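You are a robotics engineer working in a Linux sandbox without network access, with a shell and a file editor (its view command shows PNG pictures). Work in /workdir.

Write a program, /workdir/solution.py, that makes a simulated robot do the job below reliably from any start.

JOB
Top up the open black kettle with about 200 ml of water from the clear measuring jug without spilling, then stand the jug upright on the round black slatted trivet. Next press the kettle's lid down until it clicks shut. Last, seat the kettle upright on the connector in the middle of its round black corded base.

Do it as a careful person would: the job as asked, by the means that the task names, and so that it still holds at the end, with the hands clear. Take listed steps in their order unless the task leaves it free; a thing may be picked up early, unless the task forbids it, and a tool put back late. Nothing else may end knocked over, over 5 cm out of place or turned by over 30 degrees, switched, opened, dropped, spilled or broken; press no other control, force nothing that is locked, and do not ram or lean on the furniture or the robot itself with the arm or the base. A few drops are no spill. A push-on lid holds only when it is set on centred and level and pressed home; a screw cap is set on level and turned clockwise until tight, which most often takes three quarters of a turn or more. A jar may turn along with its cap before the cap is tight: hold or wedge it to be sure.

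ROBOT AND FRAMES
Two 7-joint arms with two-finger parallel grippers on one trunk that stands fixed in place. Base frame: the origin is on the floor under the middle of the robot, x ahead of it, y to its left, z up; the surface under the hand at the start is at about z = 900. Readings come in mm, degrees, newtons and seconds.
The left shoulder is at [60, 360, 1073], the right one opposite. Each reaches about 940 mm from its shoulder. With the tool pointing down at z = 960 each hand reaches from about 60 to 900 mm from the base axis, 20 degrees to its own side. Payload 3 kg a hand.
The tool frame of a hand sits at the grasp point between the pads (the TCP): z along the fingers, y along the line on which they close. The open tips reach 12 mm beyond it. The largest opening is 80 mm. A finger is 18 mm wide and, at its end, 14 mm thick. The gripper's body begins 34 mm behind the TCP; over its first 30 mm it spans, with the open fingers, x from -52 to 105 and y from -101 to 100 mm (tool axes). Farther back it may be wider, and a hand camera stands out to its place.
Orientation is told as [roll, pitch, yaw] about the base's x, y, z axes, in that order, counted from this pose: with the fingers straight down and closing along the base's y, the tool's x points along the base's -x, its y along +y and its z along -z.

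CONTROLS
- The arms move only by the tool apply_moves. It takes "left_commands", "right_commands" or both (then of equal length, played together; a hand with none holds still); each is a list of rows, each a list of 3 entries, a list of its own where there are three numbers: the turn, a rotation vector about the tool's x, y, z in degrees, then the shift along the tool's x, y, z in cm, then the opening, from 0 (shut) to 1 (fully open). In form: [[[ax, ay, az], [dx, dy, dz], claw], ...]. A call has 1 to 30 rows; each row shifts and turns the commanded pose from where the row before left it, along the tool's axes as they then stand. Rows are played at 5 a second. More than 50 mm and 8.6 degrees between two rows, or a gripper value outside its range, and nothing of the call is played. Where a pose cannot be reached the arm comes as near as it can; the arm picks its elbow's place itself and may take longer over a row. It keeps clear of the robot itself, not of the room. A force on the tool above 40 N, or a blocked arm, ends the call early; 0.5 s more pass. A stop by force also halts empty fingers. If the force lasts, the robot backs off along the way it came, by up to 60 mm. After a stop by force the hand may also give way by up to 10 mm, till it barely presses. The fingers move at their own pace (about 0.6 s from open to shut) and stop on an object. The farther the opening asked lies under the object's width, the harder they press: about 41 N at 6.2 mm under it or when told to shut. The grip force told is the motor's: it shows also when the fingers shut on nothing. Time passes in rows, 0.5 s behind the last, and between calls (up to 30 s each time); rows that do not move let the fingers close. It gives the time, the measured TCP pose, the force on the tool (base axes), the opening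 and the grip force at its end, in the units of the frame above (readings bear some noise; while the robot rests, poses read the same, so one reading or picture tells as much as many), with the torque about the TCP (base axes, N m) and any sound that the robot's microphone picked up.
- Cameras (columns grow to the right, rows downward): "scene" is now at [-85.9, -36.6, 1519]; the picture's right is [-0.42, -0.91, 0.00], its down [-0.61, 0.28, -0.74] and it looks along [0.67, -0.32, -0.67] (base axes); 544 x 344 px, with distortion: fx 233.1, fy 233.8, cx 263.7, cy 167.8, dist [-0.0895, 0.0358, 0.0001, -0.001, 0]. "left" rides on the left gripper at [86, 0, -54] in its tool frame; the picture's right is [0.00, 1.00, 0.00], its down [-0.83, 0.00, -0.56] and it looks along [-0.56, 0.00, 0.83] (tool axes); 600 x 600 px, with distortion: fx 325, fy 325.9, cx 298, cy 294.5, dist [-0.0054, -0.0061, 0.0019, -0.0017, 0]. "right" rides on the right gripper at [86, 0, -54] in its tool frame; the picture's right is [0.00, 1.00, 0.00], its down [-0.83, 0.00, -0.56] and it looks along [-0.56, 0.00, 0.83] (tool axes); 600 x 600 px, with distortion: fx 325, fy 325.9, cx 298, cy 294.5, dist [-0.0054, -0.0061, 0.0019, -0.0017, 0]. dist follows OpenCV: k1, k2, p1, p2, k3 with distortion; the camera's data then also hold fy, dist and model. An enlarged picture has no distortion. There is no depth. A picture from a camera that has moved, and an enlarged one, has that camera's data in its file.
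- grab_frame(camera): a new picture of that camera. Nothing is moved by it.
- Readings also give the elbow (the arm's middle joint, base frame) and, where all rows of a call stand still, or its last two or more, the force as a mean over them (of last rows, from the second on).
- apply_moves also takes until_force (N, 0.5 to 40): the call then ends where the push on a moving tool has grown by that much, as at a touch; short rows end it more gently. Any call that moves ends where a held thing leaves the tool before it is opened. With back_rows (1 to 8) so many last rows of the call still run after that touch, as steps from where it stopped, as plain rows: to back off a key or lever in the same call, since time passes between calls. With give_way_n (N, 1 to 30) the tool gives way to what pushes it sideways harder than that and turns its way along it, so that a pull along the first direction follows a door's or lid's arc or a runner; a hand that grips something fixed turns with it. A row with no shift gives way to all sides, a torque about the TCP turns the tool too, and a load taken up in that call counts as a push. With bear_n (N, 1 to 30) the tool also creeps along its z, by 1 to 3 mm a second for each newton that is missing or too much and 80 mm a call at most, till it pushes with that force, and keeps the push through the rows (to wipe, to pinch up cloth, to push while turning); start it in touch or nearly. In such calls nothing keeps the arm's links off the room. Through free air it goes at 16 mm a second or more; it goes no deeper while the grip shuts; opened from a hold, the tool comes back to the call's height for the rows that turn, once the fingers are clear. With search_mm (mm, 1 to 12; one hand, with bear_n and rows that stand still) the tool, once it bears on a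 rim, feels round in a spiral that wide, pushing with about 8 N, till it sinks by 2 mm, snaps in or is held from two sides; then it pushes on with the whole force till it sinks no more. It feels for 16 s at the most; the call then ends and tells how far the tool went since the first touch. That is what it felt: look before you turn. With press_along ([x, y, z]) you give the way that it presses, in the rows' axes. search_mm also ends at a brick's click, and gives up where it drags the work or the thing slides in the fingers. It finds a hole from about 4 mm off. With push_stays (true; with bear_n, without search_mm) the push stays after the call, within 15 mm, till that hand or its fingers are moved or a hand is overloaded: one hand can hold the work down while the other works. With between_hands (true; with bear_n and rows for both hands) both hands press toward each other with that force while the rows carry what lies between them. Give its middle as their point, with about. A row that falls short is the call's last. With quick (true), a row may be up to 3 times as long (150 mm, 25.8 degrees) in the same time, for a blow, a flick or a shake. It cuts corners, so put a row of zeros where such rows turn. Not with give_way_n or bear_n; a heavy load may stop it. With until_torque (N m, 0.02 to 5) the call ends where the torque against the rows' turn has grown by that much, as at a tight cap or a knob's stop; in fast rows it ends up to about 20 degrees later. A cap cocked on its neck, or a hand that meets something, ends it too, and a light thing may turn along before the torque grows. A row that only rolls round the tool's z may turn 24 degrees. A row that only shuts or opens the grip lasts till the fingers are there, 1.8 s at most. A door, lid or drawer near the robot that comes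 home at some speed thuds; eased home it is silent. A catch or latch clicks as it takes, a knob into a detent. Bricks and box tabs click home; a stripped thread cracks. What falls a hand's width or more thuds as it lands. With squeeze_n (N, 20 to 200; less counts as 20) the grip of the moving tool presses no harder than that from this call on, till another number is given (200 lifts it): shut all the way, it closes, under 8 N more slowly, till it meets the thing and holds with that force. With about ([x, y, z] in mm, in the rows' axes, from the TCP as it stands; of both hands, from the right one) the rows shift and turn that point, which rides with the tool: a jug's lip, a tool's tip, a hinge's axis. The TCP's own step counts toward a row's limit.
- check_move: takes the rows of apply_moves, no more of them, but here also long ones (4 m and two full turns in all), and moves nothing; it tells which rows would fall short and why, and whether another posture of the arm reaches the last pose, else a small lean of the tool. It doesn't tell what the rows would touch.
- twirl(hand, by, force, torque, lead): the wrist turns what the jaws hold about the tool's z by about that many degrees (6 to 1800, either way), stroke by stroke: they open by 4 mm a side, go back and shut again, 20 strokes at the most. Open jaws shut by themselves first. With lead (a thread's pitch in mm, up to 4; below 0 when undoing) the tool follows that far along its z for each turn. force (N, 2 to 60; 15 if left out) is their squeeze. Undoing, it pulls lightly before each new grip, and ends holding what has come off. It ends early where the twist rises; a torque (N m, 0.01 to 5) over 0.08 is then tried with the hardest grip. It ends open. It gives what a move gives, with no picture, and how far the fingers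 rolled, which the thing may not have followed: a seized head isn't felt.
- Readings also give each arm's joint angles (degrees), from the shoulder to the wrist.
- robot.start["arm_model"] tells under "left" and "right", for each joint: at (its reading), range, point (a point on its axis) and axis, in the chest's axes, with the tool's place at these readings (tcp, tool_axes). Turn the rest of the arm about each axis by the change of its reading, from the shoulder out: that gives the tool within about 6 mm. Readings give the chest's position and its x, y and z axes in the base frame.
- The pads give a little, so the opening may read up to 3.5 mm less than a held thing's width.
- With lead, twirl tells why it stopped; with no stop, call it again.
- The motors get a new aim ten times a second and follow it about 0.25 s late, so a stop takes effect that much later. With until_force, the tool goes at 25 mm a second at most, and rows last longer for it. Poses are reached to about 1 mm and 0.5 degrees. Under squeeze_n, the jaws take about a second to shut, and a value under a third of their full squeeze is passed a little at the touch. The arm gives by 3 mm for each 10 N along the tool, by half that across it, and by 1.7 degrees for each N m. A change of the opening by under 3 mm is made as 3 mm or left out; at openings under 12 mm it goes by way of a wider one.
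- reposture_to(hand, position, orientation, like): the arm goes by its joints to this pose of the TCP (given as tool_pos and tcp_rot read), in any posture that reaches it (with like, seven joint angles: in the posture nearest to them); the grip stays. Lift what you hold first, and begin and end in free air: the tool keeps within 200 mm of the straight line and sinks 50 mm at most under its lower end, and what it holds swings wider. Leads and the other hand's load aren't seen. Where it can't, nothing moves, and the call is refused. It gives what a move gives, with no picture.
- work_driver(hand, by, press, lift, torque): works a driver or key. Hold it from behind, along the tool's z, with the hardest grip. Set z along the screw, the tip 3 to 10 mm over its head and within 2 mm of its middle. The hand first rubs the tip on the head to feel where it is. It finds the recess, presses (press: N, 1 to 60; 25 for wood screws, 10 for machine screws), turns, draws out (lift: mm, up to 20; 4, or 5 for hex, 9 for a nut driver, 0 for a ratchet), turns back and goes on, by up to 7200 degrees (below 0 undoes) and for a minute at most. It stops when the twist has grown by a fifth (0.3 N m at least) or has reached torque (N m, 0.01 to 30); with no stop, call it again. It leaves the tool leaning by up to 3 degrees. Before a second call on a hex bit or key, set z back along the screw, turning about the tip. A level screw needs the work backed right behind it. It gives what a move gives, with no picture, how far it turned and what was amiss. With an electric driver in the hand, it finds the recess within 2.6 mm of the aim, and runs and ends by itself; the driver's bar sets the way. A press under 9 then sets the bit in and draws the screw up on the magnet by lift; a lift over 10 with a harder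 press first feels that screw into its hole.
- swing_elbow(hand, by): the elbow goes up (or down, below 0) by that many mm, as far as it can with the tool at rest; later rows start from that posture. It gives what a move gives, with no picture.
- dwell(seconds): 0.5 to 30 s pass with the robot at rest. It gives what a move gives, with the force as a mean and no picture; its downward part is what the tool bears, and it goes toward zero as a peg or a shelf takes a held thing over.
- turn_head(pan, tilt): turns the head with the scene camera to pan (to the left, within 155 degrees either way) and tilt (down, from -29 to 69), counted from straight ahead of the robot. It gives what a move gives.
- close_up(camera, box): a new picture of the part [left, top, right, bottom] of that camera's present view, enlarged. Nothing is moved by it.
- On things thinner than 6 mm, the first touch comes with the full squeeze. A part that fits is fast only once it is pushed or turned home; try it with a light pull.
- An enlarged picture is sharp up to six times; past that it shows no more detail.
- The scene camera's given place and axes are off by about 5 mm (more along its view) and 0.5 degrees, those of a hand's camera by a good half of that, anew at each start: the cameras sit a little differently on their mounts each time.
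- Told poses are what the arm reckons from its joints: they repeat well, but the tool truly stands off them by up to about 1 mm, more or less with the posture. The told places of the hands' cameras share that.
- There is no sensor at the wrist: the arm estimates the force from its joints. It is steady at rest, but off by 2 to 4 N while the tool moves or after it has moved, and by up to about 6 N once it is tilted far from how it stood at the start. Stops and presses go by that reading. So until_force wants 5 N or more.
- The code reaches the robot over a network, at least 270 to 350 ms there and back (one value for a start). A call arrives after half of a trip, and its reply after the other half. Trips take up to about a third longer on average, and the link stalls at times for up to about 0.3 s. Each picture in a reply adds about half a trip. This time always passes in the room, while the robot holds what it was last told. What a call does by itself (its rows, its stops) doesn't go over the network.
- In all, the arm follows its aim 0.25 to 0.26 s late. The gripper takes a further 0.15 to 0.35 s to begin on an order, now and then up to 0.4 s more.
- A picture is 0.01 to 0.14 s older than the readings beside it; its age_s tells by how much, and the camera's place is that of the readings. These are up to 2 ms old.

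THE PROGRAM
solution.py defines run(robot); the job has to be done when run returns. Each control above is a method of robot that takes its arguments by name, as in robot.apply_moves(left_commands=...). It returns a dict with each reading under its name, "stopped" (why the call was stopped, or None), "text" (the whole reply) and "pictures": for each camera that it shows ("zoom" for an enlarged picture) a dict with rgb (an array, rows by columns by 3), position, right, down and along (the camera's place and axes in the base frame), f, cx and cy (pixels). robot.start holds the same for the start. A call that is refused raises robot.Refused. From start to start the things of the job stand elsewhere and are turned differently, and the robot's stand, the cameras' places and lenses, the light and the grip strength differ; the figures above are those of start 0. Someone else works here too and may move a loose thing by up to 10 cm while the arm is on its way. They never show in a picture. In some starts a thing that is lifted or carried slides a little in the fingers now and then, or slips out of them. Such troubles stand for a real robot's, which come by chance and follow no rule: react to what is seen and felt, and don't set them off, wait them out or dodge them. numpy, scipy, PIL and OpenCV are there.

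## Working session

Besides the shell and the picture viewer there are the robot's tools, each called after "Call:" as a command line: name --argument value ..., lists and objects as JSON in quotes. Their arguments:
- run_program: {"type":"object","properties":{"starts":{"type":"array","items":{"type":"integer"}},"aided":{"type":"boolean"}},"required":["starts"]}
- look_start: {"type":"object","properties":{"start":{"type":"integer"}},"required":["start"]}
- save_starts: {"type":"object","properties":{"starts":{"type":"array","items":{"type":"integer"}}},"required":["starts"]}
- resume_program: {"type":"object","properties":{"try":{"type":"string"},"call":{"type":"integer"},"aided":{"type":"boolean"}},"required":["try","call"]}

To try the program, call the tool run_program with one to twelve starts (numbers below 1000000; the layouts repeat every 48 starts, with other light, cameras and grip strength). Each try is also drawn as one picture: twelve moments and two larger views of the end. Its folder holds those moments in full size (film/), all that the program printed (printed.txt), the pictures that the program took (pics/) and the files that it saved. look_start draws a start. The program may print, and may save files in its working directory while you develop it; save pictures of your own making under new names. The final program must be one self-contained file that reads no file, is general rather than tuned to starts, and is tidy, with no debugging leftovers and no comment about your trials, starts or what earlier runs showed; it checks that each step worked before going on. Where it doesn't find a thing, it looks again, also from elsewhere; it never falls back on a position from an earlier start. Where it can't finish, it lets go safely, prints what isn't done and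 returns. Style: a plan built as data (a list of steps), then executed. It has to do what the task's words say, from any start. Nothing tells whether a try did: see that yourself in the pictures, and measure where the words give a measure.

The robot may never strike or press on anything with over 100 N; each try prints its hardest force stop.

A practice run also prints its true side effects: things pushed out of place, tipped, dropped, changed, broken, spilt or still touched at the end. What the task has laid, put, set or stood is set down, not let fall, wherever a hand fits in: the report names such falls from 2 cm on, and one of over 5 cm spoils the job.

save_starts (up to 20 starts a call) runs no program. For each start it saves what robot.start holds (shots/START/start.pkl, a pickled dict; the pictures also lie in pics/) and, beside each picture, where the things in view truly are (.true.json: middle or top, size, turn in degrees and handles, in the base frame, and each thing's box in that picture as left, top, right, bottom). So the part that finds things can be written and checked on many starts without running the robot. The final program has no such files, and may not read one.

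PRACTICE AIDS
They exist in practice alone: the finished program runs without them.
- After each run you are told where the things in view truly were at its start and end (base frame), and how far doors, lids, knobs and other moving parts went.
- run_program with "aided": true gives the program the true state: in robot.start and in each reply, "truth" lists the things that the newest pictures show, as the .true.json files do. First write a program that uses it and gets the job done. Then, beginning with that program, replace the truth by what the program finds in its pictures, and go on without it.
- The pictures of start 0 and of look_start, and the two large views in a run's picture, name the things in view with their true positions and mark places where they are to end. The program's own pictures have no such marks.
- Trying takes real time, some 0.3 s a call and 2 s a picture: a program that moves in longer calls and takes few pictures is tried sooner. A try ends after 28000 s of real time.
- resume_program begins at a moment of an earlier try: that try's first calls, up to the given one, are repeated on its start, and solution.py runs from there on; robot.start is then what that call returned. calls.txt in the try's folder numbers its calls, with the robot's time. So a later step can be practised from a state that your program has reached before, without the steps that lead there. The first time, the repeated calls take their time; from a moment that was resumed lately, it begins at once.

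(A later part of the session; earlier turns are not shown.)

```bash
cd /workdir && cat src/f_job.py
```

```text
# ---------------------------------------------------------------- the job

Approach = namedtuple("Approach", "name hand grip route")
REST = np.array([-40.0, -25, 0, 110, 0, 95, 0])
SURVEYS = [{"right": (340, -290, 1400), "left": (370, 150, 1430)},
           {"right": (400, -150, 1420), "left": (500, 330, 1420)},
           {"right": (330, -420, 1380), "left": (430, 40, 1440)}]
STEEP, SLANTING = (55, 70, 85), (28, 42, 56)
DISCS = tuple(SEATS)
ROOMY = 4


def worth(approach):
    return approach.route.ease - approach.route.cost


def slid_to(slide):
    return pose_at(slide.route.ways[2][-1])


class Job:
    """What is known of the scene, and the moves that the steps are made of."""

    def __init__(self, robot):
        self.body = Body(robot)
        self.mounts, self.things = {}, {}
        self.hob = None
        self.in_use = ["kettle", "jug", "trivet", "base"]
        self.lid_open = True
        self.hand = self.held = self.taken = self.grip = None
        self.first_fill = None

    # Looking

    def view(self, hand):
        picture = self.body.call("grab_frame", camera=hand)["pictures"][hand]
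        if hand not in self.mounts:
            self.mounts[hand] = true_mount([picture, self.body.robot.start["pictures"][hand]], self.body.width(hand))
        view = View(picture, self.mounts[hand])
        view.hide([carry(self.body.tool(hand), solid) for solid in hand_solids(self.body.width(hand))])
        view.hide_balls(self.arm(OTHER[hand]))
        return view

    def view_past_load(self, hand):
        view = self.view(hand)
        view.hide(shape_in(self.load(), self.shape(self.held)).get("solids", []))
        return view

    def shape(self, name):
        return SHAPES[name if name != "kettle" else "open kettle" if self.lid_open else "shut kettle"]

    def fits(self, name, views, anywhere=False):
        """Fits of a thing, the likeliest first, on the whole worktop or round where it was last seen."""
        shape, leeway = self.shape(name), LEEWAY[name]
        if anywhere:
            fits = search(shape, leeway, views, *(WORKTOP + self.hob[:2]), COUNTER)
        else:
            was = self.things[name]
            unmoved = settle(shape, leeway, was, views)
            fits = sorted([unmoved, *search(shape, leeway, views, was[:2, 3] - 120, was[:2, 3] + 120, was[2, 3])],
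                          key=lambda fit: merit(fit) + 0.1 * (fit is unmoved), reverse=True)
        return [(t, share, count) for t, share, count in fits
                if (t[0, 3] < self.hob[0] or t[1, 3] > self.hob[1])
                and (name not in DISCS or (stripes_on(t, views) > 0.06) == (name == "trivet"))]

    def find(self, name, views, anywhere=False):
        """Notes where a thing stands, if it is surely seen."""
        sure = [t for t, share, count in self.fits(name, views, anywhere) if share > 0.65 and count > 40]
        if sure:
            self.things[name] = sure[0]
        return bool(sure)

    def survey(self):
        """Finds the hob, as the kitchen's landmark, and the things in use from high above, from one place after another."""
        missing = list(self.in_use)
        for places in SURVEYS:
            for hand, place in places.items():
                room, now = self.room(hand, self.arm(OTHER[hand])), self.body.joints(hand)
                goals = room.postures(pose(place, about(1, 12) @ TOOL_DOWN))
                self.body.take_posture(room, *sorted(goals, key=lambda q: np.linalg.norm(q - now))[:3])
            views = [self.view(hand) for hand in places]
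            if self.hob is None:
                hob, share, _ = search(SHAPES["hob"], LEEWAY["hob"], views, (340, -600), (760, -100), COUNTER)[0]
                self.hob = hob[:3, 3] if share > 0.6 else None
            if self.hob is not None:
                missing = [name for name in missing
                           if not (name in self.things and self.find(name, views) or self.find(name, views, True))]
            if not missing:
                return
        raise Trouble("not found: " + ", ".join(missing))

    def watch(self, hand, name, slopes, clear_of=NO_BALLS, screen=NO_BALLS):
        """Takes a hand to where its camera has a good view of a thing."""
        other = self.arm(OTHER[hand])
        room = self.room(hand, np.vstack([other + [0, 0, 0, 50], clear_of]))
        height = {"jug": 100, "kettle": 130}.get(name, 20)
        lookouts = room.lookouts(self.body.joints(hand), name, carry(self.things[name], ring(80, height, 8)),
                                 [330, 450, 620], slopes, screen if len(screen) else other)
        if not self.body.take_posture(self.room(hand, other), *lookouts[:10]):
            self.rest(hand)

    def look_at(self, name):
        """Finds a thing anew, from close by, or else from above."""
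        hand = "left" if self.things[name][1, 3] > -50 else "right"
        self.watch(hand, name, STEEP)
        if not self.find(name, [self.view(hand)]):
            self.survey()

    def confirm(self, name, hands):
        """Makes sure that a thing still stands where it was seen. Returns the views that it went by."""
        views = [self.view(hand) for hand in hands]
        for t, share, _ in self.fits(name, views)[:1]:
            if share > 0.4 and apart(t, self.things[name]) < 18:
                self.things[name] = t
                return views
        raise Trouble(f"the {name} is not where it was")

    def stays(self, name):
        """Whether the thing that the load is meant for shows no sign of having been moved. If it was, notes where to."""
        views, was = [self.view_past_load(OTHER[self.hand])], self.things[name]
        t, share, count = refine(self.shape(name), was, views, [4, 4, 0, 0, 0, 0 if name in DISCS else 2])
        if share > 0.7 and count > 60 and apart(t, was) > 7:
            self.things[name] = t
        elif share < 0.5 and count > 25 and not self.find(name, views) and share < 0.25:
            raise Trouble(f"the {name} is not where it was")
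        return apart(was, self.things[name]) < 7

    def feel_grip(self):
        """Measures how the held thing lies in the fingers. Returns the holding hand's view."""
        views = [self.view(hand) for hand in ([self.hand] if self.held == "jug" else [self.hand, OTHER[self.hand]])]
        tool = self.body.tool(self.hand)
        t, share = in_hand(self.shape(self.held), PLAY[self.held], self.taken, self.grip, tool, views)
        if share < 0.25 or not self.body.grips(self.hand):
            raise Trouble(f"the {self.held} is not in the hand")
        self.grip = np.linalg.inv(t) @ tool
        return views[0]

    # Planning

    def arm(self, hand):
        return swept_by(hand, self.body.joints(hand)[None])

    def room(self, hand, other_arm=NO_BALLS, things=None):
        things = things or {name: t for name, t in self.things.items() if name != self.held}
        if self.held and self.hand != hand:
            things = {**things, self.held: self.load()}
        return Room(hand, room_posts(things, self.lid_open), room_blocks(self.hob), other_arm)

    def load(self):
        return self.body.tool(self.hand) @ np.linalg.inv(self.grip)

    def approaches(self, name, hands, grips, legs_for, lift, things):
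        """Hands, grips and routes to take a thing and go on by the legs for that grip, the best first."""
        found = []
        for hand in hands:
            room = self.room(hand, things=things)
            for grip in grips:
                first = backed(place_of(things[name]), grip, REACH_IN)
                found += [Approach(name, hand, grip, route)
                          for route in routes(room, room.postures(pose_at(first) @ grip, [name]), first,
                                              taking_legs(name, grip, lift) + legs_for(grip))]
        return sorted(found, key=worth, reverse=True)

    def for_pouring(self, things):
        return self.approaches("jug", ["right"], POURING_GRIPS, lambda grip: pouring_legs(things, swivelled(grip, 12)),
                               HOVER, things)

    def for_standing(self, things):
        return self.approaches("jug", list(OTHER), SLIDING_GRIPS["jug"], lambda grip: trivet_legs(things, grip), HOVER, things)

    def for_seating(self, things):
        return self.approaches("kettle", ["left"], CARRYING_GRIPS, lambda grip: seating_legs(things, grip), HOVER, things)

    def slides(self, name):
        """A few different ways to slide a thing toward where it is handy."""
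        def legs_for(grip):
            return sliding_legs(name, grip, lambda p: ways_to_handy(name, self.hob, p), lambda p: awkwardness(name, self.hob, p))

        chosen = []
        for slide in self.approaches(name, list(OTHER), SLIDING_GRIPS[name], legs_for, 0, self.things):
            if all(apart(slid_to(slide), slid_to(other)) > 50 for other in chosen):
                chosen.append(slide)
        return chosen[:8]

    def arrange(self, names, approaches_for):
        """Slides things about, if need be, until there is a roomy approach. Returns the approaches that there are then."""
        def ease(approaches):
            return min(approaches[0].route.ease, ROOMY + 2) if approaches else 0

        def promise(slide):
            before, after = self.things[slide.name], slid_to(slide)
            gain = awkwardness(slide.name, self.hob, place_of(before)) - awkwardness(slide.name, self.hob, place_of(after))
            return 10 * (ease(approaches_for({**self.things, slide.name: after})) - ease(now)) + gain + slide.route.ease / 2

        now = approaches_for(self.things)
        for _ in range(5):
            if ease(now) > ROOMY:
                break
            slides = [slide for name in names for slide in self.slides(name)]
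            promises = [promise(slide) for slide in slides]
            if max(promises, default=0) < 10:
                break
            self.slide(slides[np.argmax(promises)])
            now = approaches_for(self.things)
        return now

    # Moving

    def rest(self, hand):
        if not self.body.take_posture(self.room(hand, self.arm(OTHER[hand])), REST, REST + [25, 15, 0, 0, 0, 0, 0]):
            raise Trouble(f"no free way for the {hand} arm")

    def make_way(self, hand, swept):
        """Gets the other arm out of the way of this one."""
        if gap_to_balls(self.arm(OTHER[hand]), swept) < 50:
            self.rest(OTHER[hand])

    def go(self, hand, route, legs):
        """Brings an arm to the start of a route, with the other one clear of its first legs."""
        self.make_way(hand, swept_by(hand, np.vstack(route.trail[:legs + 1])))
        for in_the_way in (OTHER[hand], hand, None):
            if self.body.take_posture(self.room(hand, self.arm(OTHER[hand])), route.trail[0][0]):
                return
            if in_the_way:
                self.rest(in_the_way)
        raise Trouble(f"no free way for the {hand} arm")

    def reach(self, approaches):
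        """Brings an open hand before a thing's handle, and has a last look at the thing. Returns that hand's view."""
        if not approaches:
            raise Trouble("it is out of reach")
        name, hand, grip, route = approaches[0]
        self.body.set_claw(hand, 0.7)
        self.go(hand, route, 2)
        if name == "kettle":
            self.watch(OTHER[hand], name, SLANTING, swept_by(hand, np.vstack(route.trail[:3])))
        views = self.confirm(name, [hand, OTHER[hand]] if name == "kettle" else [hand])
        self.hand, self.taken, self.grip = hand, grip, grip
        return views[0]

    def take(self, name, lift):
        """Grips the thing that the hand has reached for, and lifts it a little."""
        place = place_of(self.things[name])
        self.body.follow(self.hand, self.grip, [backed(place, self.grip, REACH_IN - 10), place], 15)
        self.body.set_claw(self.hand, 0.0)
        if not self.body.grips(self.hand):
            raise Trouble(f"the fingers missed the {name}'s handle")
        self.held = name
        self.body.follow(self.hand, self.grip, [moved(place, lift * UP)], 8)

    def plan(self, legs):
        """The route with the load that suits all the legs, or at least the first two."""
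        room, q = self.room(self.hand), self.body.joints(self.hand)
        slack = 12 - room.ease(q, legs[0].touching, self.held, legs[0].load, legs[0].bulk)
        for count in (len(legs), 2):
            for route in routes(room, [q], place_of(self.load()), legs[:count], -4, slack):
                return route
        raise Trouble(f"no free way with the {self.held}")

    def advance(self, legs):
        """Follows the first of the legs."""
        route = self.plan(legs)
        self.make_way(self.hand, swept_by(self.hand, np.vstack(route.trail[:3]), legs[0].load))
        self.body.follow(self.hand, self.grip, [place_of(self.load()), *route.ways[0]], 15)

    def bring(self, legs_for, goal):
        """Brings the load to another thing, which the free hand watches, as it may be moved meanwhile."""
        for _ in range(4):
            legs = legs_for(self.things, self.grip)
            trail = self.plan(legs).trail
            self.watch(OTHER[self.hand], goal, SLANTING,
                       swept_by(self.hand, np.vstack(trail[:3]), legs[0].load) + [0, 0, 0, 20],
                       swept_by(self.hand, trail[1][-1:], legs[0].load))
            if self.stays(goal):
                self.advance(legs_for(self.things, self.grip))
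                if self.stays(goal):
                    return
        raise Trouble(f"the {goal} does not stay in its place")

    def set_down(self, seat):
        """Lowers the load, square to a seat, until that bears its weight, and lets go."""
        for height in (24, 14):
            self.feel_grip()
            place = np.r_[seat[:3, 3], place_of(self.load())[3], 0]
            seated = seat @ pose([0, 0, 0], about(2, place[3] - place_of(seat)[3]))
            self.body.follow(self.hand, np.linalg.inv(pose_at(place)) @ seated @ self.grip, [moved(place, height * UP)], 8)
        self.body.shift(self.hand, -(height + SETTLING[self.held]) * UP, 1.5, until_force=13)
        if self.load()[2, 3] > seat[2, 3] + 6:
            self.body.shift(self.hand, 30 * UP, 5)
            raise Trouble(f"something is in the way under the {self.held}")
        self.things[self.held] = seated
        self.let_go()

    def let_go(self):
        """Opens the fingers and draws them back. Until they are clear of the handle, the hand counts as engaged."""
        self.held = None
        self.body.set_claw(self.hand, 0.7)
        tool = self.body.tool(self.hand)
        try:
            self.body.shift(self.hand, -REACH_IN * tool[:3, 2])
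        except Trouble:
            if math.dist(self.body.tool(self.hand)[:3, 3], tool[:3, 3]) < REACH_IN / 2:
                raise
        self.hand = None

    def slide(self, approach):
        """Slides a thing over the counter, with its handle raised a little."""
        name, (start,), (goal,) = approach.name, *approach.route.ways[1:3]
        self.reach([approach])
        self.take(name, 4)
        self.advance(sliding_legs(name, self.grip, lambda p: [[np.r_[goal[:2], p[2], p[3] + goal[3] - start[3], 0]]]))
        self.put_down()
        self.look_at(name)

    def put_down(self):
        """Lets a thing that is hardly off the counter sink onto it, and lets go."""
        place = place_of(self.load()) * [1, 1, 0, 1, 0] + self.things[self.held][2, 3] * np.r_[UP, 0, 0]
        self.body.follow(self.hand, self.grip, [place], 3)
        self.things[self.held] = pose_at(place)
        self.let_go()

    def free_hands(self):
        """Puts what is held back where it was taken from."""
        if self.held and self.body.grips(self.hand):
            home = self.things[self.held]
            if self.load()[2, 3] > home[2, 3] + 10:
                self.advance(placing_legs(self.held, home[:3, 3], self.grip, DISCS))
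                self.set_down(home)
            else:
                self.put_down()
        if self.hand:
            self.let_go()
```

```bash
cd /workdir && cat src/g_steps.py src/z_debug.py src/z_ref.py; cat tk2.py; cat sm.sh lg.sh dv.py
```

```text
# ---------------------------------------------------------------- the steps

WANTED = 200.0
ATTEMPTS = 4


def find_things(job):
    job.survey()


def tip_jug(job, tilt):
    """Tips the jug over the kettle, and back. Returns the water that the tilt it got to has left in it."""
    kettle, yaw = job.things["kettle"], place_of(job.load())[3]

    def tip(tilts, speed):
        job.body.follow(job.hand, job.grip, [pouring_place(kettle, yaw, t) for t in tilts], speed)

    job.feel_grip()
    try:
        tip([20, 35, 44], 20)
        for aim in (50, tilt - 3, tilt):
            job.feel_grip()
            tip(np.linspace(place_of(job.load())[4], aim, 4)[1:], 4)
        job.body.call("dwell", seconds=4)
        job.feel_grip()
        return np.interp(place_of(job.load())[4], *STAYS_IN_JUG)
    finally:
        if job.body.grips(job.hand):
            tip([48], 15)
            job.body.call("dwell", seconds=1)
            tip([35, 20], 20)


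def pour(job):
    view = job.reach(job.arrange(["jug", "kettle"], job.for_pouring))
    if job.first_fill is None:
        fill, clearness = water_in(job.things["jug"], view, WANTED - 30, 3 * WANTED)
        if clearness < 0.1:
            raise Trouble("the water level is not to be seen")
        job.first_fill = fill
    job.take("jug", HOVER)
    job.feel_grip()
    rest = aim = max(job.first_fill - WANTED, 0)
    for _ in range(3):
        job.bring(pouring_legs, "kettle")
        expected = tip_jug(job, np.interp(aim, *STAYS_IN_JUG[::-1, ::-1]))
        job.advance(gauging_legs(job.things, job.grip))
        job.body.call("dwell", seconds=2)
        view = job.feel_grip()
        seen, clearness = water_in(job.load(), view, 0, job.first_fill + 30)
        left = max(expected, seen) if clearness > 0.2 else expected
        if left < rest + 30:
            print(f"Poured about {job.first_fill - left:.0f} ml.")
            return
        aim = max(expected - (left - rest), 0)
    raise Trouble("too little water has left the jug")


def stand_jug(job):
    if job.held != "jug":
        job.reach(job.arrange(["jug"], job.for_standing))
        job.take("jug", HOVER)
        job.feel_grip()
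    hand = job.hand
    job.bring(trivet_legs, "trivet")
    job.set_down(seat_on(job.things, "trivet"))
    job.confirm("jug", [hand, OTHER[hand]])
    job.in_use = ["kettle", "base"]


def shut_lid(job):
    body, found = job.body, []
    above = carry(job.things["kettle"], np.array([[105.0, 0, 370]]))[0]
    for hand in OTHER:
        room = Room(hand, room_posts(job.things, False), room_blocks(job.hob))
        for yaw in range(0, 360, 45):
            first = np.r_[above, yaw, 0]
            starts = job.room(hand).postures(pose_at(first) @ LID_GRIP, count=4)
            found += [Approach("kettle", hand, LID_GRIP, route)
                      for route in routes(room, starts, first, lid_legs(job.things["kettle"]))]
    if not found:
        raise Trouble("the lid is out of reach")
    _, hand, _, route = max(found, key=lambda a: worth(a) - 0.01 * np.linalg.norm(a.route.trail[0] - body.joints(a.hand)))
    job.go(hand, route, 4)
    job.watch(OTHER[hand], "kettle", SLANTING, swept_by(hand, np.vstack(route.trail)))
    job.confirm("kettle", list(OTHER))
    body.set_claw(hand, 0.0)
    down, swing, press, up = (part.ways(route.place)[0] for part in lid_legs(job.things["kettle"]))
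    job.hand = hand
    body.follow(hand, LID_GRIP, down, 15)
    body.follow(hand, LID_GRIP, swing, 6)
    body.call("dwell", seconds=1)
    pressed = body.follow(hand, LID_GRIP, press, 4, until_force=10)
    job.lid_open = not pressed or body.tool(hand)[2, 3] - job.things["kettle"][2, 3] > 243
    body.follow(hand, LID_GRIP, up, 15)
    job.let_go()
    if job.lid_open:
        raise Trouble("the lid did not shut")


def seat_kettle(job):
    if "base" in job.in_use:
        job.look_at("base")
    job.reach(job.arrange(["kettle"], job.for_seating))
    job.take("kettle", HOVER)
    job.feel_grip()
    job.bring(seating_legs, "base")
    job.set_down(seat_on(job.things, "base"))
    job.in_use = ["kettle"]
    views = job.confirm("kettle", list(OTHER))
    kettle = refine(job.shape("kettle"), job.things["kettle"], views, [3, 3, 2, 2, 2, 1])[0]
    in_seat = np.linalg.inv(seat_on(job.things, "base")) @ kettle
    if np.linalg.norm(in_seat[:3, 3]) > 12 or lean(in_seat) > 6:
        raise Trouble("the kettle does not sit in its base")


def clear_hands(job):
    for hand in OTHER:
        job.rest(hand)


PLAN = [
    ("find the jug, the kettle, the trivet and the base", find_things),
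    ("pour 200 ml from the jug into the kettle", pour),
    ("stand the jug on the trivet", stand_jug),
    ("press the kettle's lid shut", shut_lid),
    ("seat the kettle on its base", seat_kettle),
    ("take the hands clear", clear_hands),
]


def attempt(job, what, *actions):
    """Does some actions in turn. Returns whether they all worked."""
    try:
        for action in actions:
            action(job)
    except Trouble as trouble:
        print(f"Trouble while trying to {what}: {trouble}.")
        return False
    return True


def run(robot):
    job = Job(robot)
    for i, (what, step) in enumerate(PLAN):
        tries = [[step]] + [[Job.free_hands, Job.survey, step]] * (ATTEMPTS - 1)
        if not any(attempt(job, what, *actions) for actions in tries):
            attempt(job, "let go safely", Job.free_hands, clear_hands)
            print("Not done: " + "; ".join(what for what, _ in PLAN[i:-1]) + ".")
            return
    print("Done.")


# ---- dev only
import pickle,time as _time
np.set_printoptions(suppress=True,precision=1,linewidth=200)
LOG=open('log.txt','w');DATA=[];_J=[]
def note(*a): print(*a,file=LOG,flush=True)
def true_things(r):
    T={t['name']:t for t in r.get('truth',[])};o={}
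    for n,k,off in(('jug','measuring jug',15.5),('kettle','kettle',31.5)):
        if k in T: o[n]=np.r_[np.array(T[k]['centre'][:2])-off*heading(T[k]['yaw'])[:2],T[k]['foot_top_z'][0],T[k]['yaw'],T[k]['tilt']]
    for n,k in(('trivet','trivet'),('base','kettle base')):
        if k in T: o[n]=np.r_[T[k].get('top',T[k].get('centre')),0,0]
    return o
TRUTH={}
_call=Body.call
def call(self,name,**a):
    try: r=_call(self,name,**a)
    except Trouble as e:
        note('   ! refused',name,str(e)[-60:],a.get('hand'),self.joints(a.get('hand','left')),'->',np.array(a.get('like',0)),np.array(a.get('position',0)),'other',self.joints(OTHER[a.get('hand','left')]));raise
    if name=='grab_frame': TRUTH.update(true_things(r))
    elif r.get('stopped') or 'heard' in r['text'] or 'out of reach' in r['text']: note('   !',name,r.get('stopped'),[l[:200] for l in r['text'].split('\n') if 'heard' in l or 'reach' in l])
    if name=='reposture_to':
        d=self.joints(a['hand'])-a['like']
        if abs(d).max()>8: note('   ! posture off',np.array(a['like']),d)
    CALLS[0]+=1
    return r
CALLS=[0];Body.call=call
def logged(name,fmt):
    f=globals()[name]
    def g(*a,**k):
        r=f(*a,**k);fmt(r,*a,**k);return r
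    globals()[name]=g
def shname(sh): return next((k for k,v in SHAPES.items() if v is sh),'?')
def f_search(r,sh,lee,views,*a):
    n=shname(sh).split()[-1];note('  search',shname(sh),' | '.join('%s %.2f %d'%(place_of(t)[[0,1,3]] if n!='base' else np.r_[t[:3,3],lean(t)],s,c) for t,s,c in r[:2]),'err',(place_of(r[0][0])-TRUTH[n])[[0,1,3]] if n in TRUTH else '')
    keep('search',shname(sh),views,r[0][0],TRUTH.get(n))
def f_hand(r,sh,play,grip,last,tool,views):
    n=shname(sh).split()[-1];P=pose(grip[:3,3]);d=np.linalg.inv(tool@np.linalg.inv(grip)@P)@r[0]@P
    note('  in_hand',n,place_of(r[0]),'roll %.1f'%math.degrees(math.asin(r[0][2,1])),'%.2f'%r[1],'moved',np.r_[d[:3,3],turn_between(np.eye(4),d)],'true',TRUTH.get(n))
    keep('hand',shname(sh),views,r[0],grip,tool)
def keep(kind,sh,views,t,*more):
    DATA.append((kind,sh,[dict(v.__dict__,rgb=cv2.imencode('.jpg',v.rgb.astype(np.uint8),[1,97])[1],light=None,red=None,clear=cv2.imencode('.png',v.clear)[1]) for v in views],t,*more));note('     #%d call %d'%(len(DATA)-1,CALLS[0]))
_refine=refine
def refine(sh,g,views,leeway,*a):
    r=_refine(sh,g,views,leeway,*a)
    if list(leeway)==[3,3,2,2,2,1]: note('  seated',place_of(r[0]),'lean %.1f'%lean(r[0]),'%.2f %d'%r[1:],'base',_J[0].things['base'][:2,3],'true',TRUTH.get('kettle'),TRUTH.get('base'))
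    if list(leeway)[:2]==[4,4]: note('   still',shname(sh),'%.2f %d'%r[1:],'by %.1f'%apart(g,r[0]));keep('stays',shname(sh),views,r[0])
    return r
logged('search',f_search);logged('in_hand',f_hand)
def f_water(r,t,v,a,b): note('  water %.0f %.2f'%r,'in %.0f..%.0f'%(a,b))
_water=water_in;logged('water_in',f_water)
def method(name,fmt):
    f=getattr(Job,name)
    def g(self,*a,**k):
        t=_time.time();r=f(self,*a,**k);fmt(self,r,_time.time()-t,*a,**k);return r
    setattr(Job,name,g)
def fa(r): return (r.name,r.hand,r.grip[:3,3].round().tolist(),r.grip[:3,2].round(1).tolist(),'ease %.1f cost %.1f'%(r.route.ease,r.route.cost),r.route.place.round().tolist())
method('arrange',lambda s,r,t,names,*a,**k:note('  arranged',names,'%.1fs'%t,r and fa(r[0])))
method('slide',lambda s,r,t,a:note('  slid',fa(a),'to',place_of(slid_to(a)),'is',place_of(s.things[a.name])))
method('take',lambda s,r,t,*a:note('  took',s.held,s.body.width(s.hand),s.body.reply[s.hand+'_grasp_force'],'F',s.body.reply[s.hand+'_ft_force']))
method('stays',lambda s,r,t,n:note('  stays',n,r,place_of(s.things[n])[[0,1,3]],'true',TRUTH.get(n)))
method('confirm',lambda s,r,t,n,*a:note('  confirmed',n,place_of(s.things[n]),'true',TRUTH.get(n)))
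method('advance',lambda s,r,t,*a,**k:note('  advanced',place_of(s.load()),s.body.joints(s.hand).round(),'w',s.body.width(s.hand)))
method('watch',lambda s,r,t,h,n,*a:note('  watch',h,n,s.body.tool(h)[:3,3].round(),'%.1fs'%t))
def wrapstep(what,step):
    def g(job):
        _J[:]=[job];note('==',what,'t',job.body.reply['t'],'call',CALLS[0])
        try: return step(job)
        except Trouble as e: note('TROUBLE',e,'call',CALLS[0]);raise
    return what,g
_lg=Job.let_go
def lg(s): note('  let go',place_of(s.load()) if s.held else '','F',s.body.reply[s.hand+'_ft_force'],'call',CALLS[0]);_lg(s)
Job.let_go=lg
PLAN[:]=[wrapstep(*p) for p in PLAN]
_run=run
def run(robot):
    try: _run(robot)
    finally: pickle.dump(DATA,open('data.pkl','wb'));note('end t',_J[0].body.reply['t'])
def referee(job):
    b=job.body;hand='right';o=[]
    for rep in range(2):
        room=job.room(hand,job.arm(OTHER[hand]));c=job.things['jug'][:3,3]+25*UP
        L=room.lookouts(b.joints(hand),'jug',c+ring(50,0,8),[300,380],[15,25],job.arm(OTHER[hand]))
        if rep: L=[q for q in L if math.dist(tool_at(hand,q)[:3,3],b.tool(hand)[:3,3])>300]
        if not b.take_posture(room,*L[:8]): continue
        v=job.view(hand);u=v.project(c);r=95*pixels_per_mm(v,c[None])
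        z=b.call('close_up',camera=hand,box=[int(x) for x in(u[0]-r,u[1]-r,u[0]+r,u[1]+r)])['pictures']['zoom']
        t=pose_at(TRUTH['jug']*[1,1,1,1,0]) if 'jug' in TRUTH else job.things['jug'];o.append((t,View(z,job.mounts[hand])));ZZ.append((t,z,job.mounts[hand]))
    if o: note('REFEREE',['%.0f %.2f'%_water(*s,5,600) for s in o]);pickle.dump(ZZ,open('zoom.pkl','wb'))
ZZ=[]
PLAN[1:1]=[wrapstep('ref',referee)]
PLAN[-1:-1]=[wrapstep('ref',referee)]
# kettle in-hand search variants against a slow reference
import sys,re,os;A=sys.argv[1:];sys.argv=['x']
exec(open('/workdir/dv.py').read().split("if __name__")[0])
def nums(s): return np.array(re.findall(r'-?\d+\.?\d*',s),float)
def cases():
    C=[]
    for f in sorted(glob.glob('runs/02[89]*/data.pkl')+glob.glob('runs/03*/data.pkl')):
        D=pickle.load(open(f,'rb'));L=open(f.replace('data.pkl','log.txt')).read().split('\n');new=True
        if 'start26' in f: continue
        for l,m in zip(L,L[1:]):
            if 'took' in l: new=True
            if 'in_hand kettle' not in l: continue
            i=int(nums(m)[0]);r=D[i]
            if new: taken=r[4]
            C.append((f.split('/')[1][4:]+'#%d'%i,new,taken,r,nums(l.split('true')[1]) if 'true [' in l else None));new=False
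    return C
if not os.path.exists('/tmp/kc.pkl'): pickle.dump(cases(),open('/tmp/kc.pkl','wb'))
C=pickle.load(open('/tmp/kc.pkl','rb'))
if __name__=='__main__':
    print(len(C))
    for name,new,taken,r,tr in C:
        if name not in('start121#26','start121#27','start87#25','start112#24','start119#24'): continue
        V=views_of(r);P=pose(taken[:3,3]);sh=shape_in(np.linalg.inv(P),SHAPES[r[1]]);first=r[5]@np.linalg.inv(taken)@P
        G=np.random.default_rng(0).normal(size=(20000,6))*[4,1,0,3.5,6,5]+[0,0,0,0,-5,0];T=nudged(first,G)
        l=[likeness(sh,first,T,[v]) for v in V];lb=likeness(sh,first,T,V)
        print(name)
        for s,nm in((lb,'joint'),(l[0]/l[0].max()+3*l[1]/l[1].max(),'norm')):
            o=np.argsort(-s)[:4];print(' ',nm,*[G[i][[0,3,4,5]] for i in o])
#!/bin/sh
# short log
for f in /workdir/runs/$1*/log.txt; do echo "## $f"; grep -E 'REFEREE|water|TROUBLE|slid|seated|let go|took|  ! (apply|refused)|^end|stays.*False' $f | grep -v -E 'heard: click|as much as was asked|let go  F' | cut -c1-${2:-150}; done
#!/bin/sh
grep -v '^     #' /workdir/runs/$1*/log.txt | cut -c1-${2:-170}
# usage: dv.py run idx... : overlays of kept views
exec(open('/workdir/V.py').read())
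def views_of(rec):
    o=[]
    for d in rec[2]:
        v=View.__new__(View);v.__dict__.update(d);v.rgb=cv2.imdecode(d['rgb'],1).astype(np.float32);v.light=v.rgb.max(2);v.red=cv2.GaussianBlur(np.log((v.rgb[...,0]+15)/(v.rgb[...,1]+15)),(0,0),1);v.clear=cv2.imdecode(d['clear'],0);o.append(v)
    return o
def data(run): return pickle.load(open(sorted(glob.glob(f'/workdir/runs/{run}*/data.pkl'),key=len)[0],'rb'))
if __name__=='__main__':
    D=data(sys.argv[1]);ims=[]
    for i in sys.argv[2:]:
        r=D[int(i)]
        ims+=[overlay(v,[(SHAPES[r[1]],r[3])]) for v in views_of(r)]
    sheet(ims,min(len(ims),3 if len(ims)!=4 else 2))
```

```bash
cd /workdir && ls runs | tail -20; for s in 117 121; do echo "#### $s"; grep -v '^     #' runs/030*start$s/log.txt | sed -n '/== seat/,$p' | cut -c1-210 | head -45; done
```

```text
029_start49
029_start54
029_start60
029_start68
029_start87
029_start92
030_start110
030_start111
030_start112
030_start114
030_start117
030_start118
030_start119
030_start121
030_start123
030_start124
030_start126
030_start127
031_start121
032_start121
#### 117
== seat the kettle on its base t 232.1 call 82
  watch left base [ 733.  395. 1144.] 5.6s
  search base [843.8 356.9 903.9   4.2] 0.81 134 | [857.8 385.3 899.8   1.6] 0.48 124 err 
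  watch right kettle [ 397. -131. 1304.] 3.8s
  search shut kettle [401.3 117.5 -20.3] 0.84 443 | [401.8 117.3 115.9] 0.71 305 err 
  confirmed kettle [401.3 117.5 900.  -20.3   0. ] true None
  took kettle 23.8 37.9 F [-1.5, 0.2, -7.3]
  advanced [401.1  82.8 901.3  99.8   0.2] [-11. -40.  36. 147.  23.  68. -71.] w 23.8
  let go [401.2  82.5 901.   99.7  -0.1] F [-2.3, 0.5, -3.1] call 102
  watch left kettle [ 385.  176. 1264.] 3.3s
  search shut kettle [398.1  84.5  99.3] 0.83 263 | [397.9  85.8 -69.8] 0.71 191 err 
  slid ('kettle', 'left', [95.0, 0.0, 179.0], [0.0, 0.0, -1.0], 'ease 20.0 cost 0.8', [400.0, 83.0, 960.0, 100.0, 0.0]) to [400.2  83.  900.  100.    0. ] is [398.1  84.5 900.   99.3   0. ]
  arranged ['kettle'] 111.3s ('kettle', 'left', [81.0, 0.0, 179.0], [-0.4, 0.9, 0.0], 'ease 11.6 cost 0.8', [792.0, 384.0, 920.0, 219.0, 0.0])
  watch right kettle [ 410.  -76. 1224.] 4.6s
  search shut kettle [399.4  84.1  99.8] 0.78 337 | [397.8 106.8  90.8] 0.57 320 err 
  confirmed kettle [399.3  84.  900.   97.3   0. ] true None
  took kettle 32.0 33.8 F [1.1, 3.2, -4.2]
  in_hand kettle [392.9  91.6 936.9 105.1   1.5] roll 5.7 0.80 moved [ 4.7 -0.3  0.   5.7 -0.8  7.9] true None
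TROUBLE the kettle is not in the hand call 118
  let go [400.2  85.6 937.6  97.2   0.3] F [1.1, 3.2, -4.2] call 118
   ! posture off [  0.5   2.6  11.7  91.3  29.5 130.6 -12.7] [ 8.6 -0.4 -9.1  0.9  0.7 -0.3 -0.8]
  search shut kettle [396.5 114.8 157.9] 0.25 289 | [468.1 -25.8 -98. ] 0.21 374 err 
  search shut kettle [ 692.9 -414.    39.5] 0.49 263 | [ 785.9 -452.   128. ] 0.44 165 err 
  search base [868.3 376.3 902.5   1.9] 0.69 49 | [838.9 353.3 902.4   2.1] 0.65 57 err 
  search shut kettle [506.8  -8.  -77.4] 0.19 320 | [ 508.   -17.  -114.6] 0.19 296 err 
  search shut kettle [ 968.5 -165.6  162.8] 0.43 191 | [830.4 352.6  22.5] 0.38 206 err 
  search shut kettle [510.8   3.7 -98.4] 0.23 258 | [506.3  -5.7  73.5] 0.20 244 err 
  search shut kettle [ 578.5  310.  -139.7] 0.52 192 | [ 966.3 -162.5  162.8] 0.58 101 err 
  search shut kettle [469.7 -27.  -98.9] 0.20 370 | [ 500.7  -31.2 -114.9] 0.20 372 err 
  search shut kettle [ 838.7  346.1 -152.1] 0.60 89 | [629.3 303.6 139.5] 0.52 160 err 
  search base [841.6 355.1 899.8   1.4] 0.95 58 | [840.5 354.4 900.5   1.5] 0.95 58 err 
  search shut kettle [ 508.6   -9.4 -114. ] 0.23 304 | [515.7 203.   15.9] 0.19 346 err 
  search shut kettle [577.2 308.9  56.1] 0.47 248 | [ 968.6 -165.   162.6] 0.46 184 err 
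  search shut kettle [511.7   2.9 -99. ] 0.22 260 | [506.4 -16.  -62.4] 0.18 284 err 
  search shut kettle [ 965.5 -162.1  161.7] 0.56 98 | [ 920.9 -152.5  -22.3] 0.56 98 err 
  search shut kettle [467.4 -25.7 -97.5] 0.22 372 | [ 503.9  -27.3 -116.8] 0.20 373 err 
  search shut kettle [ 839.8  345.3 -157.4] 0.64 88 | [628.8 302.9 139.5] 0.52 163 err 
  search base [841.  355.  900.6   1.5] 0.96 57 | [841.9 355.3 899.8   1.6] 0.95 57 err 
  search shut kettle [512.  204.9 105.7] 0.22 292 | [514.2 201.8   4.3] 0.20 354 err 
  search shut kettle [577.1 308.9  55.3] 0.45 252 | [ 968.9 -165.2  162.6] 0.46 181 err 
  search shut kettle [ 508.2  -10.4 -113.3] 0.23 252 | [511.7   4.7 -98.4] 0.20 264 err 
  search shut kettle [ 578.3  310.4 -139.4] 0.52 190 | [ 965.8 -162.2  162.2] 0.57 101 err 
end t 524.2
#### 121
== seat the kettle on its base t 168.6 call 62
  watch left base [ 789.  318. 1157.] 3.9s
  search base [891.5 322.6 902.6   6. ] 0.82 131 | [912.3 242.1 902.9   2.3] 0.33 126 err 
  arranged ['kettle'] 2.9s ('kettle', 'left', [81.0, 0.0, 179.0], [-0.4, -0.9, -0.0], 'ease 13.9 cost 0.5', [860.0, 269.0, 916.0, 176.0, 0.0])
  watch right kettle [ 394. -161. 1202.] 0.5s
  search shut kettle [424.6  21.  151.3] 0.66 448 | [423.9  21.2  28. ] 0.43 443 err 
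  confirmed kettle [424.6  21.  900.  151.3   0. ] true None
  took kettle 26.7 23.0 F [3.6, -0.9, -11.7]
  in_hand kettle [414.9  28.5 933.6 150.4   4.3] roll -0.9 0.86 moved [-1.7  0.6  0.  -0.8 -4.6 -0.7] true None
  watch right base [ 764. -155. 1136.] 10.5s
   still base 0.79 62 by 2.2
  stays base True [888.5 322.   -0. ] true None
  advanced [887.3 324.2 957.1 174.4  -0.2] [ 21.  31.  -6.  90. -95.  78.  36.] w 28.7
   still base 0.71 41 by 3.8
  stays base True [888.5 322.   -0. ] true None
  in_hand kettle [880.5 328.2 955.3 177.6   1.1] roll 0.5 0.57 moved [ 1.5 -0.9  0.2 -0.1 -5.8  2.6] true None
  in_hand kettle [888.1 324.5 941.2 178.3  -1.9] roll -0.7 0.58 moved [ 2.3 -0.9  0.3 -0.  -5.5  2.6] true None
   ! apply_moves stopped in row 8 (left hand): the force on the tool changed by as much as was asked; the commanded pose now lies on the row's line, as far along as the tool got []
TROUBLE something is in the way under the kettle call 91
  advanced [425.8  20.3 939.1 166.   -0.5] [ 56.   7.  21. 126. -67. 119.  55.] w 31.6
  in_hand kettle [390.2  21.9 926.9 164.3  10.3] roll 1.7 0.78 moved [  2.4  -0.8   0.3   2.  -16.3   1.1] true None
  in_hand kettle [420.6  20.9 921.9 164.5   1.3] roll 0.3 0.78 moved [  2.5  -0.3   0.3   2.  -17.9   1.4] true None
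  let go [425.6  19.9 924.1 164.2  -0.3] F [4.1, -0.4, -9.5] call 98
  search shut kettle [ 367.7   57.9 -139.3] 0.23 360 | [ 321.9   53.6 -120.3] 0.22 342 err 
  search shut kettle [ 747.8 -431.4   52.2] 0.41 273 | [ 731.5 -416.6   40.4] 0.37 270 err 
  search base [899.7 326.1 900.2   0.5] 0.48 77 | [898.1 325.5 900.9   0.4] 0.46 76 err 
  search base [ 600.4 -191.4  897.8    4.7] 0.57 136 | [ 864.6 -406.6  899.9    1.3] 0.47 116 err 
   ! reposture_to None ['heard: thud, click']
  search shut kettle [333.5 139.  160.7] 0.23 386 | [336.9 120.5 122. ] 0.21 364 err 
  search shut kettle [1017.1 -169.7  165.7] 0.45 148 | [334.2 288.9 -58.3] 0.29 289 err 
  search base [895.6 327.  900.5   0.8] 0.89 104 | [896.8 327.3 900.1   0.7] 0.88 104 err 
  search shut kettle [545.4 -25.  -87.9] 0.19 265 | [518.5 -63.8 -18.2] 0.17 334 err 
  search shut kettle [1022.1 -138.3 -178.7] 0.57 74 | [ 982.7 -148.   161.4] 0.54 76 err 
  search shut kettle [501.5 -87.8 -19.4] 0.22 291 | [ 566.4  -61.6 -121.6] 0.22 313 err 
  search shut kettle [ 893.1  315.1 -169.1] 0.51 110 | [336.4 233.2 125.6] 0.44 204 err 
  search base [895.7 325.5 901.4   1.5] 0.86 71 | [898.5 318.7 904.8   2.2] 0.75 75 err 
  search shut kettle [335.5 137.6 155.1] 0.22 378 | [546.3 -27.5 -89.7] 0.20 311 err 
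  search shut kettle [1015.9 -170.4  164.8] 0.50 149 | [334.8 285.3 -58.1] 0.32 287 err 
  search shut kettle [546.1 -25.8 -88.6] 0.21 267 | [312.9 110.9 103.5] 0.17 229 err 
  search shut kettle [1021.4 -138.5 -179.1] 0.60 72 | [ 982.2 -147.6  161.2] 0.53 72 err 
end t 395.8
```

```bash
cd /workdir && for f in runs/029*/log.txt runs/030*/log.txt; do echo "## $f"; sed -n '/== seat/,$p' $f | grep -E 'took kettle|in_hand kettle|seated|advanced' | head -8 | sed -e 's/true None//' -e 's/in_hand kettle \[[^]]*\]//' -e 's/advanced.* w /w /' | cut -c1-110 | tr -s ' ' | tr '\n' '|'; echo; done
```

```text
## runs/029_start49/log.txt
 took kettle 24.6 42.6 F [-0.5, -1.9, -12.4]| roll 0.7 0.90 moved [1.1 0.3 0. 0.4 1.5 0.6] true [462.3 47.2 939. 109. 2. ]| w 24.4| roll -0.5 0.76 moved [-1.6 0. 0.1 -0.3 1.1 0.1] true [ 740.6 222.6 956. -166. 0. ]| roll 0.1 0.72 moved [-2.5 0. 0.1 0.1 1.5 -0. ] true [ 737.6 220.6 940. -166. 0. ]| seated [ 739.3 222.4 919.6 -166. 0.3] lean 0.4 0.73 467 base [739.1 221. ] true [ 738.6 221.6 916. |
## runs/029_start54/log.txt
 took kettle 23.9 41.8 F [-0.3, -2.7, -7.8]| w 23.9| took kettle 24.7 41.2 F [-1.0, -3.2, -12.9]| roll 0.9 0.87 moved [0.4 0.4 0. 0.8 0.5 0.3] true [398. 52.1 940. 101. 2. ]| w 24.7| roll 0.3 0.79 moved [ 2.1 0.8 -0.1 0.8 1.5 0.3] true [ 684. 274.7 958. -162. 1. ]| roll -0.2 0.80 moved [ 1.3 0.6 -0. 1. 1.6 0.8] true [ 684. 273.7 941. -162. 1. ]| seated [ 686.4 275.1 918.6 -161.7 -0.9] lean 1.0 0.73 484 base [684.3 273.5] true [ 684. 274.7 916. |
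## runs/029_start60/log.txt
 took kettle 23.9 36.0 F [-2.4, 0.2, -8.7]| w 23.9| took kettle 24.7 36.2 F [-4.1, 4.8, -13.7]| roll 0.0 0.82 moved [-0.6 -0.5 0. 0.3 0.8 -0.8] true [404.3 47.9 938. 117. 2. ]| w 24.8| roll -1.1 0.78 moved [ 0.2 -0.6 0. -0.4 1. -0.3] true [ 855.4 293.3 958. -159. 1. ]| roll -0.5 0.77 moved [ 0.2 -0.1 0. -0.5 1. -0.2] true [ 850.4 290.3 936. -159. 3. ]| seated [ 859.5 292.9 919.7 -158.9 -0.2] lean 0.3 0.75 501 base [855.6 292.4] true [ 859.4 292.3 916. |
## runs/029_start68/log.txt
 took kettle 24.9 28.1 F [-0.4, -0.4, -14.7]| roll 0.4 0.90 moved [ 2.3 0.8 -0. 0.2 1. -0.3] true [393.3 50.6 940. 85. 1. ]| w 25.2| roll 0.3 0.78 moved [ 1.6 1.3 0. 0.2 0.9 -0.1] true [ 778.2 330. 960. -143. 1. ]| roll -1.2 0.79 moved [ 1.3 1.9 0. 0.3 0.4 -0.2] true [ 775.2 326. 940. -143. 2. ]| seated [ 778.5 331.2 922.2 -140.9 -2.6] lean 2.6 0.73 518 base [779.5 331. ] true [ 775.8 325.4 913. |
## runs/029_start87/log.txt
 took kettle 27.6 32.8 F [2.1, -0.2, -11.5]| roll 0.7 0.46 moved [ 0.3 1.5 0.1 0.7 -15.2 0.2] true [400.8 58.8 917. 112. 8. ]| w 27.6| roll 0.5 0.42 moved [ 2. 3.4 0.6 0.7 -15.6 -1.5] true [ 918.1 348.2 946. -140. 10. ]| roll -0.5 0.50 moved [ 1.7 4.5 0.5 0.7 -15.3 -1.1] true [ 915.1 352.2 927. -140. 12. ]| took kettle 23.9 33.1 F [-0.6, -1.8, -15.5]| roll -0.1 0.78 moved [ 5.1 0.3 0. -0.2 3.5 -2.3] true [ 935.1 352.2 956. -140. 4. ]| w 23.9|
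## runs/029_start92/log.txt
 took kettle 24.9 26.2 F [-0.6, -1.1, -16.7]| roll -0.6 0.82 moved [-0. 0.3 0. -0.4 1.2 -1. ] true [387.3 46.7 941. 96. 1. ]| w 25.5| roll 0.7 0.72 moved [ 3.9 1.2 -0.1 0. 1. 1.7] true [ 821.8 343.4 956. -142. 3. ]| roll 2.4 0.73 moved [ 4.3 0.7 -0.1 0.5 1.4 1.8] true [ 828.8 349.4 934. -142. 6. ]| seated [ 828.5 343.8 922.2 -140.9 1.4] lean 3.4 0.68 439 base [826.7 342. ] true [ 827.5 350.8 916. |
## runs/030_start110/log.txt
 took kettle 24.6 38.0 F [2.2, 1.6, -14.3]| roll -0.3 0.85 moved [ 2.1 0.4 -0. -0.3 1.6 -1.2] | w 24.0| roll 1.0 0.74 moved [-2.3 -0.3 0.1 0.4 3.1 0.7] | roll 0.1 0.73 moved [-3.7 -0.4 0.2 0.9 2.7 0.9] | seated [ 797.3 159. 919.2 -155.2 -1. ] lean 1.1 0.77 439 base [794.4 154.6] None|
## runs/030_start111/log.txt
 took kettle 24.9 29.3 F [-2.0, 3.8, -11.1]| roll 0.1 0.83 moved [ 1.9 0.8 0. 0. 1.4 -0.5] | w 24.9| roll 0.3 0.80 moved [ 2.1 0.6 -0. -0.2 1.1 0.5] | roll 0.4 0.79 moved [ 2.4 0.5 -0. 0.2 0.8 0.8] | seated [ 942.7 325.9 918.9 -151.1 -0.6] lean 0.6 0.68 390 base [942.8 326.5] None|
## runs/030_start112/log.txt
 took kettle 27.3 20.1 F [-1.5, -0.6, -14.5]| roll 2.6 0.83 moved [ 0.4 -0.3 -0. 2.6 -4.5 3.4] | w 29.0| roll 1.3 0.59 moved [ 2.6 1.1 0.4 4.1 -9.3 5.9] | roll 0.3 0.67 moved [ 2.3 1.2 0.4 3.3 -9.8 6.8] | seated [ 958.7 289.6 918.2 -147.7 -0.8] lean 0.8 0.72 338 base [960.4 290.8] None|
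## runs/030_start114/log.txt
 took kettle 23.9 28.8 F [-1.5, -2.2, -8.1]| w 23.9| took kettle 29.4 29.5 F [1.6, -1.0, -9.2]| roll 4.5 0.88 moved [-0.6 -1.3 -0.1 5.1 -9.3 4. ] | w 29.0| roll 0.3 0.76 moved [-0.5 -1.5 -0.1 4.7 -7.7 7.1] | roll -0.1 0.75 moved [-0.2 -1.2 -0.1 5.2 -7.7 7.3] | seated [ 861.3 319.9 919.3 -148.9 -1. ] lean 1.2 0.74 371 base [860.5 317.3] None|
## runs/030_start117/log.txt
 took kettle 23.8 37.9 F [-1.5, 0.2, -7.3]| w 23.8| took kettle 32.0 33.8 F [1.1, 3.2, -4.2]| roll 5.7 0.80 moved [ 4.7 -0.3 0. 5.7 -0.8 7.9] |
## runs/030_start118/log.txt
 took kettle 23.8 42.1 F [-0.5, -2.3, -9.2]| w 23.8| took kettle 24.4 42.1 F [0.9, -0.5, -14.0]| roll 0.5 0.92 moved [-1.1 0.6 0. 0.4 0.2 -0.5] | w 24.1| roll 0.2 0.78 moved [-0.3 0.3 -0. 0.6 2.4 0.1] | roll 1.2 0.74 moved [ 0.5 1.7 -0.1 1. 2.6 1.5] | seated [ 761.4 128.8 919.3 -156.3 0.2] lean 0.3 0.76 478 base [764.4 128.2] None|
## runs/030_start119/log.txt
 took kettle 24.8 34.1 F [-0.7, -0.8, -15.2]| roll 0.2 0.88 moved [ 0.6 0.9 0. 0.2 1.1 -0.5] | w 24.8| roll -1.4 0.50 moved [ 4.7 3.3 -0.1 -1. 1.5 -0.7] | roll 1.4 0.46 moved [ 5.6 3.7 -0.1 -1.8 1.6 -0.9] | seated [ 897.2 216.6 918.8 -110.8 0.9] lean 1.2 0.70 271 base [909.3 219.2] None|
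## runs/030_start121/log.txt
 took kettle 26.7 23.0 F [3.6, -0.9, -11.7]| roll -0.9 0.86 moved [-1.7 0.6 0. -0.8 -4.6 -0.7] | w 28.7| roll 0.5 0.57 moved [ 1.5 -0.9 0.2 -0.1 -5.8 2.6] | roll -0.7 0.58 moved [ 2.3 -0.9 0.3 -0. -5.5 2.6] | w 31.6| roll 1.7 0.78 moved [ 2.4 -0.8 0.3 2. -16.3 1.1] | roll 0.3 0.78 moved [ 2.5 -0.3 0.3 2. -17.9 1.4] |
## runs/030_start123/log.txt
 took kettle 24.6 41.1 F [2.4, -0.3, -9.8]| roll 0.3 0.89 moved [ 0.2 -0.7 0. 0.3 1. -0.4] | w 24.6| roll -0.1 0.82 moved [ 0.8 -0.7 -0. 0.3 1.4 -0.3] | roll -4.7 0.77 moved [ 1.9 -0.1 -0. 0.2 1.4 -0.5] | seated [931.7 381.1 923.3 164.5 0.3] lean 0.6 0.62 346 base [930.8 394.2] None|
## runs/030_start124/log.txt
 took kettle 24.7 43.3 F [-4.5, -5.6, -12.0]| roll 1.0 0.79 moved [-0.9 -0.6 -0. 0.8 -0.1 0.3] | w 24.7| roll -0.2 0.83 moved [-1.9 -1.2 -0. 0.5 1.1 0.6] | roll -0.9 0.80 moved [-2.5 -1.4 -0. 0.5 1. 0.5] | seated [ 829.9 344.5 921.7 -172. 1.4] lean 2.2 0.68 272 base [826.1 340.7] None|
## runs/030_start126/log.txt
 took kettle 24.0 34.4 F [-2.2, 0.0, -7.3]| w 24.0| took kettle 24.7 33.3 F [0.4, -0.9, -12.6]| roll -0.2 0.89 moved [ 0.4 0.1 -0. -0.3 0.9 -1.2] | w 24.7| roll -2.7 0.71 moved [ 3. 0.5 -0.2 -3.2 3.7 -1.9] | roll -0.6 0.66 moved [ 3.7 0.6 -0.2 -3.3 4.2 -2. ] | seated [ 750.4 282.9 918.4 -157.7 -0.9] lean 1.1 0.77 428 base [747.9 285.8] None|
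## runs/030_start127/log.txt
 took kettle 25.0 29.6 F [2.5, -4.0, -12.7]| roll -0.1 0.83 moved [ 0.6 1.1 0. -0. 1.1 -0.5] | w 25.2| roll 0.3 0.70 moved [ 3.4 0.5 -0.2 -0.1 3.4 -1.1] | roll 0.7 0.69 moved [ 3.4 1. -0.2 0.8 1.9 -0.3] | seated [ 904.8 243.1 918.9 -153.1 -0.7] lean 0.8 0.77 456 base [907.8 238.8] None|
```

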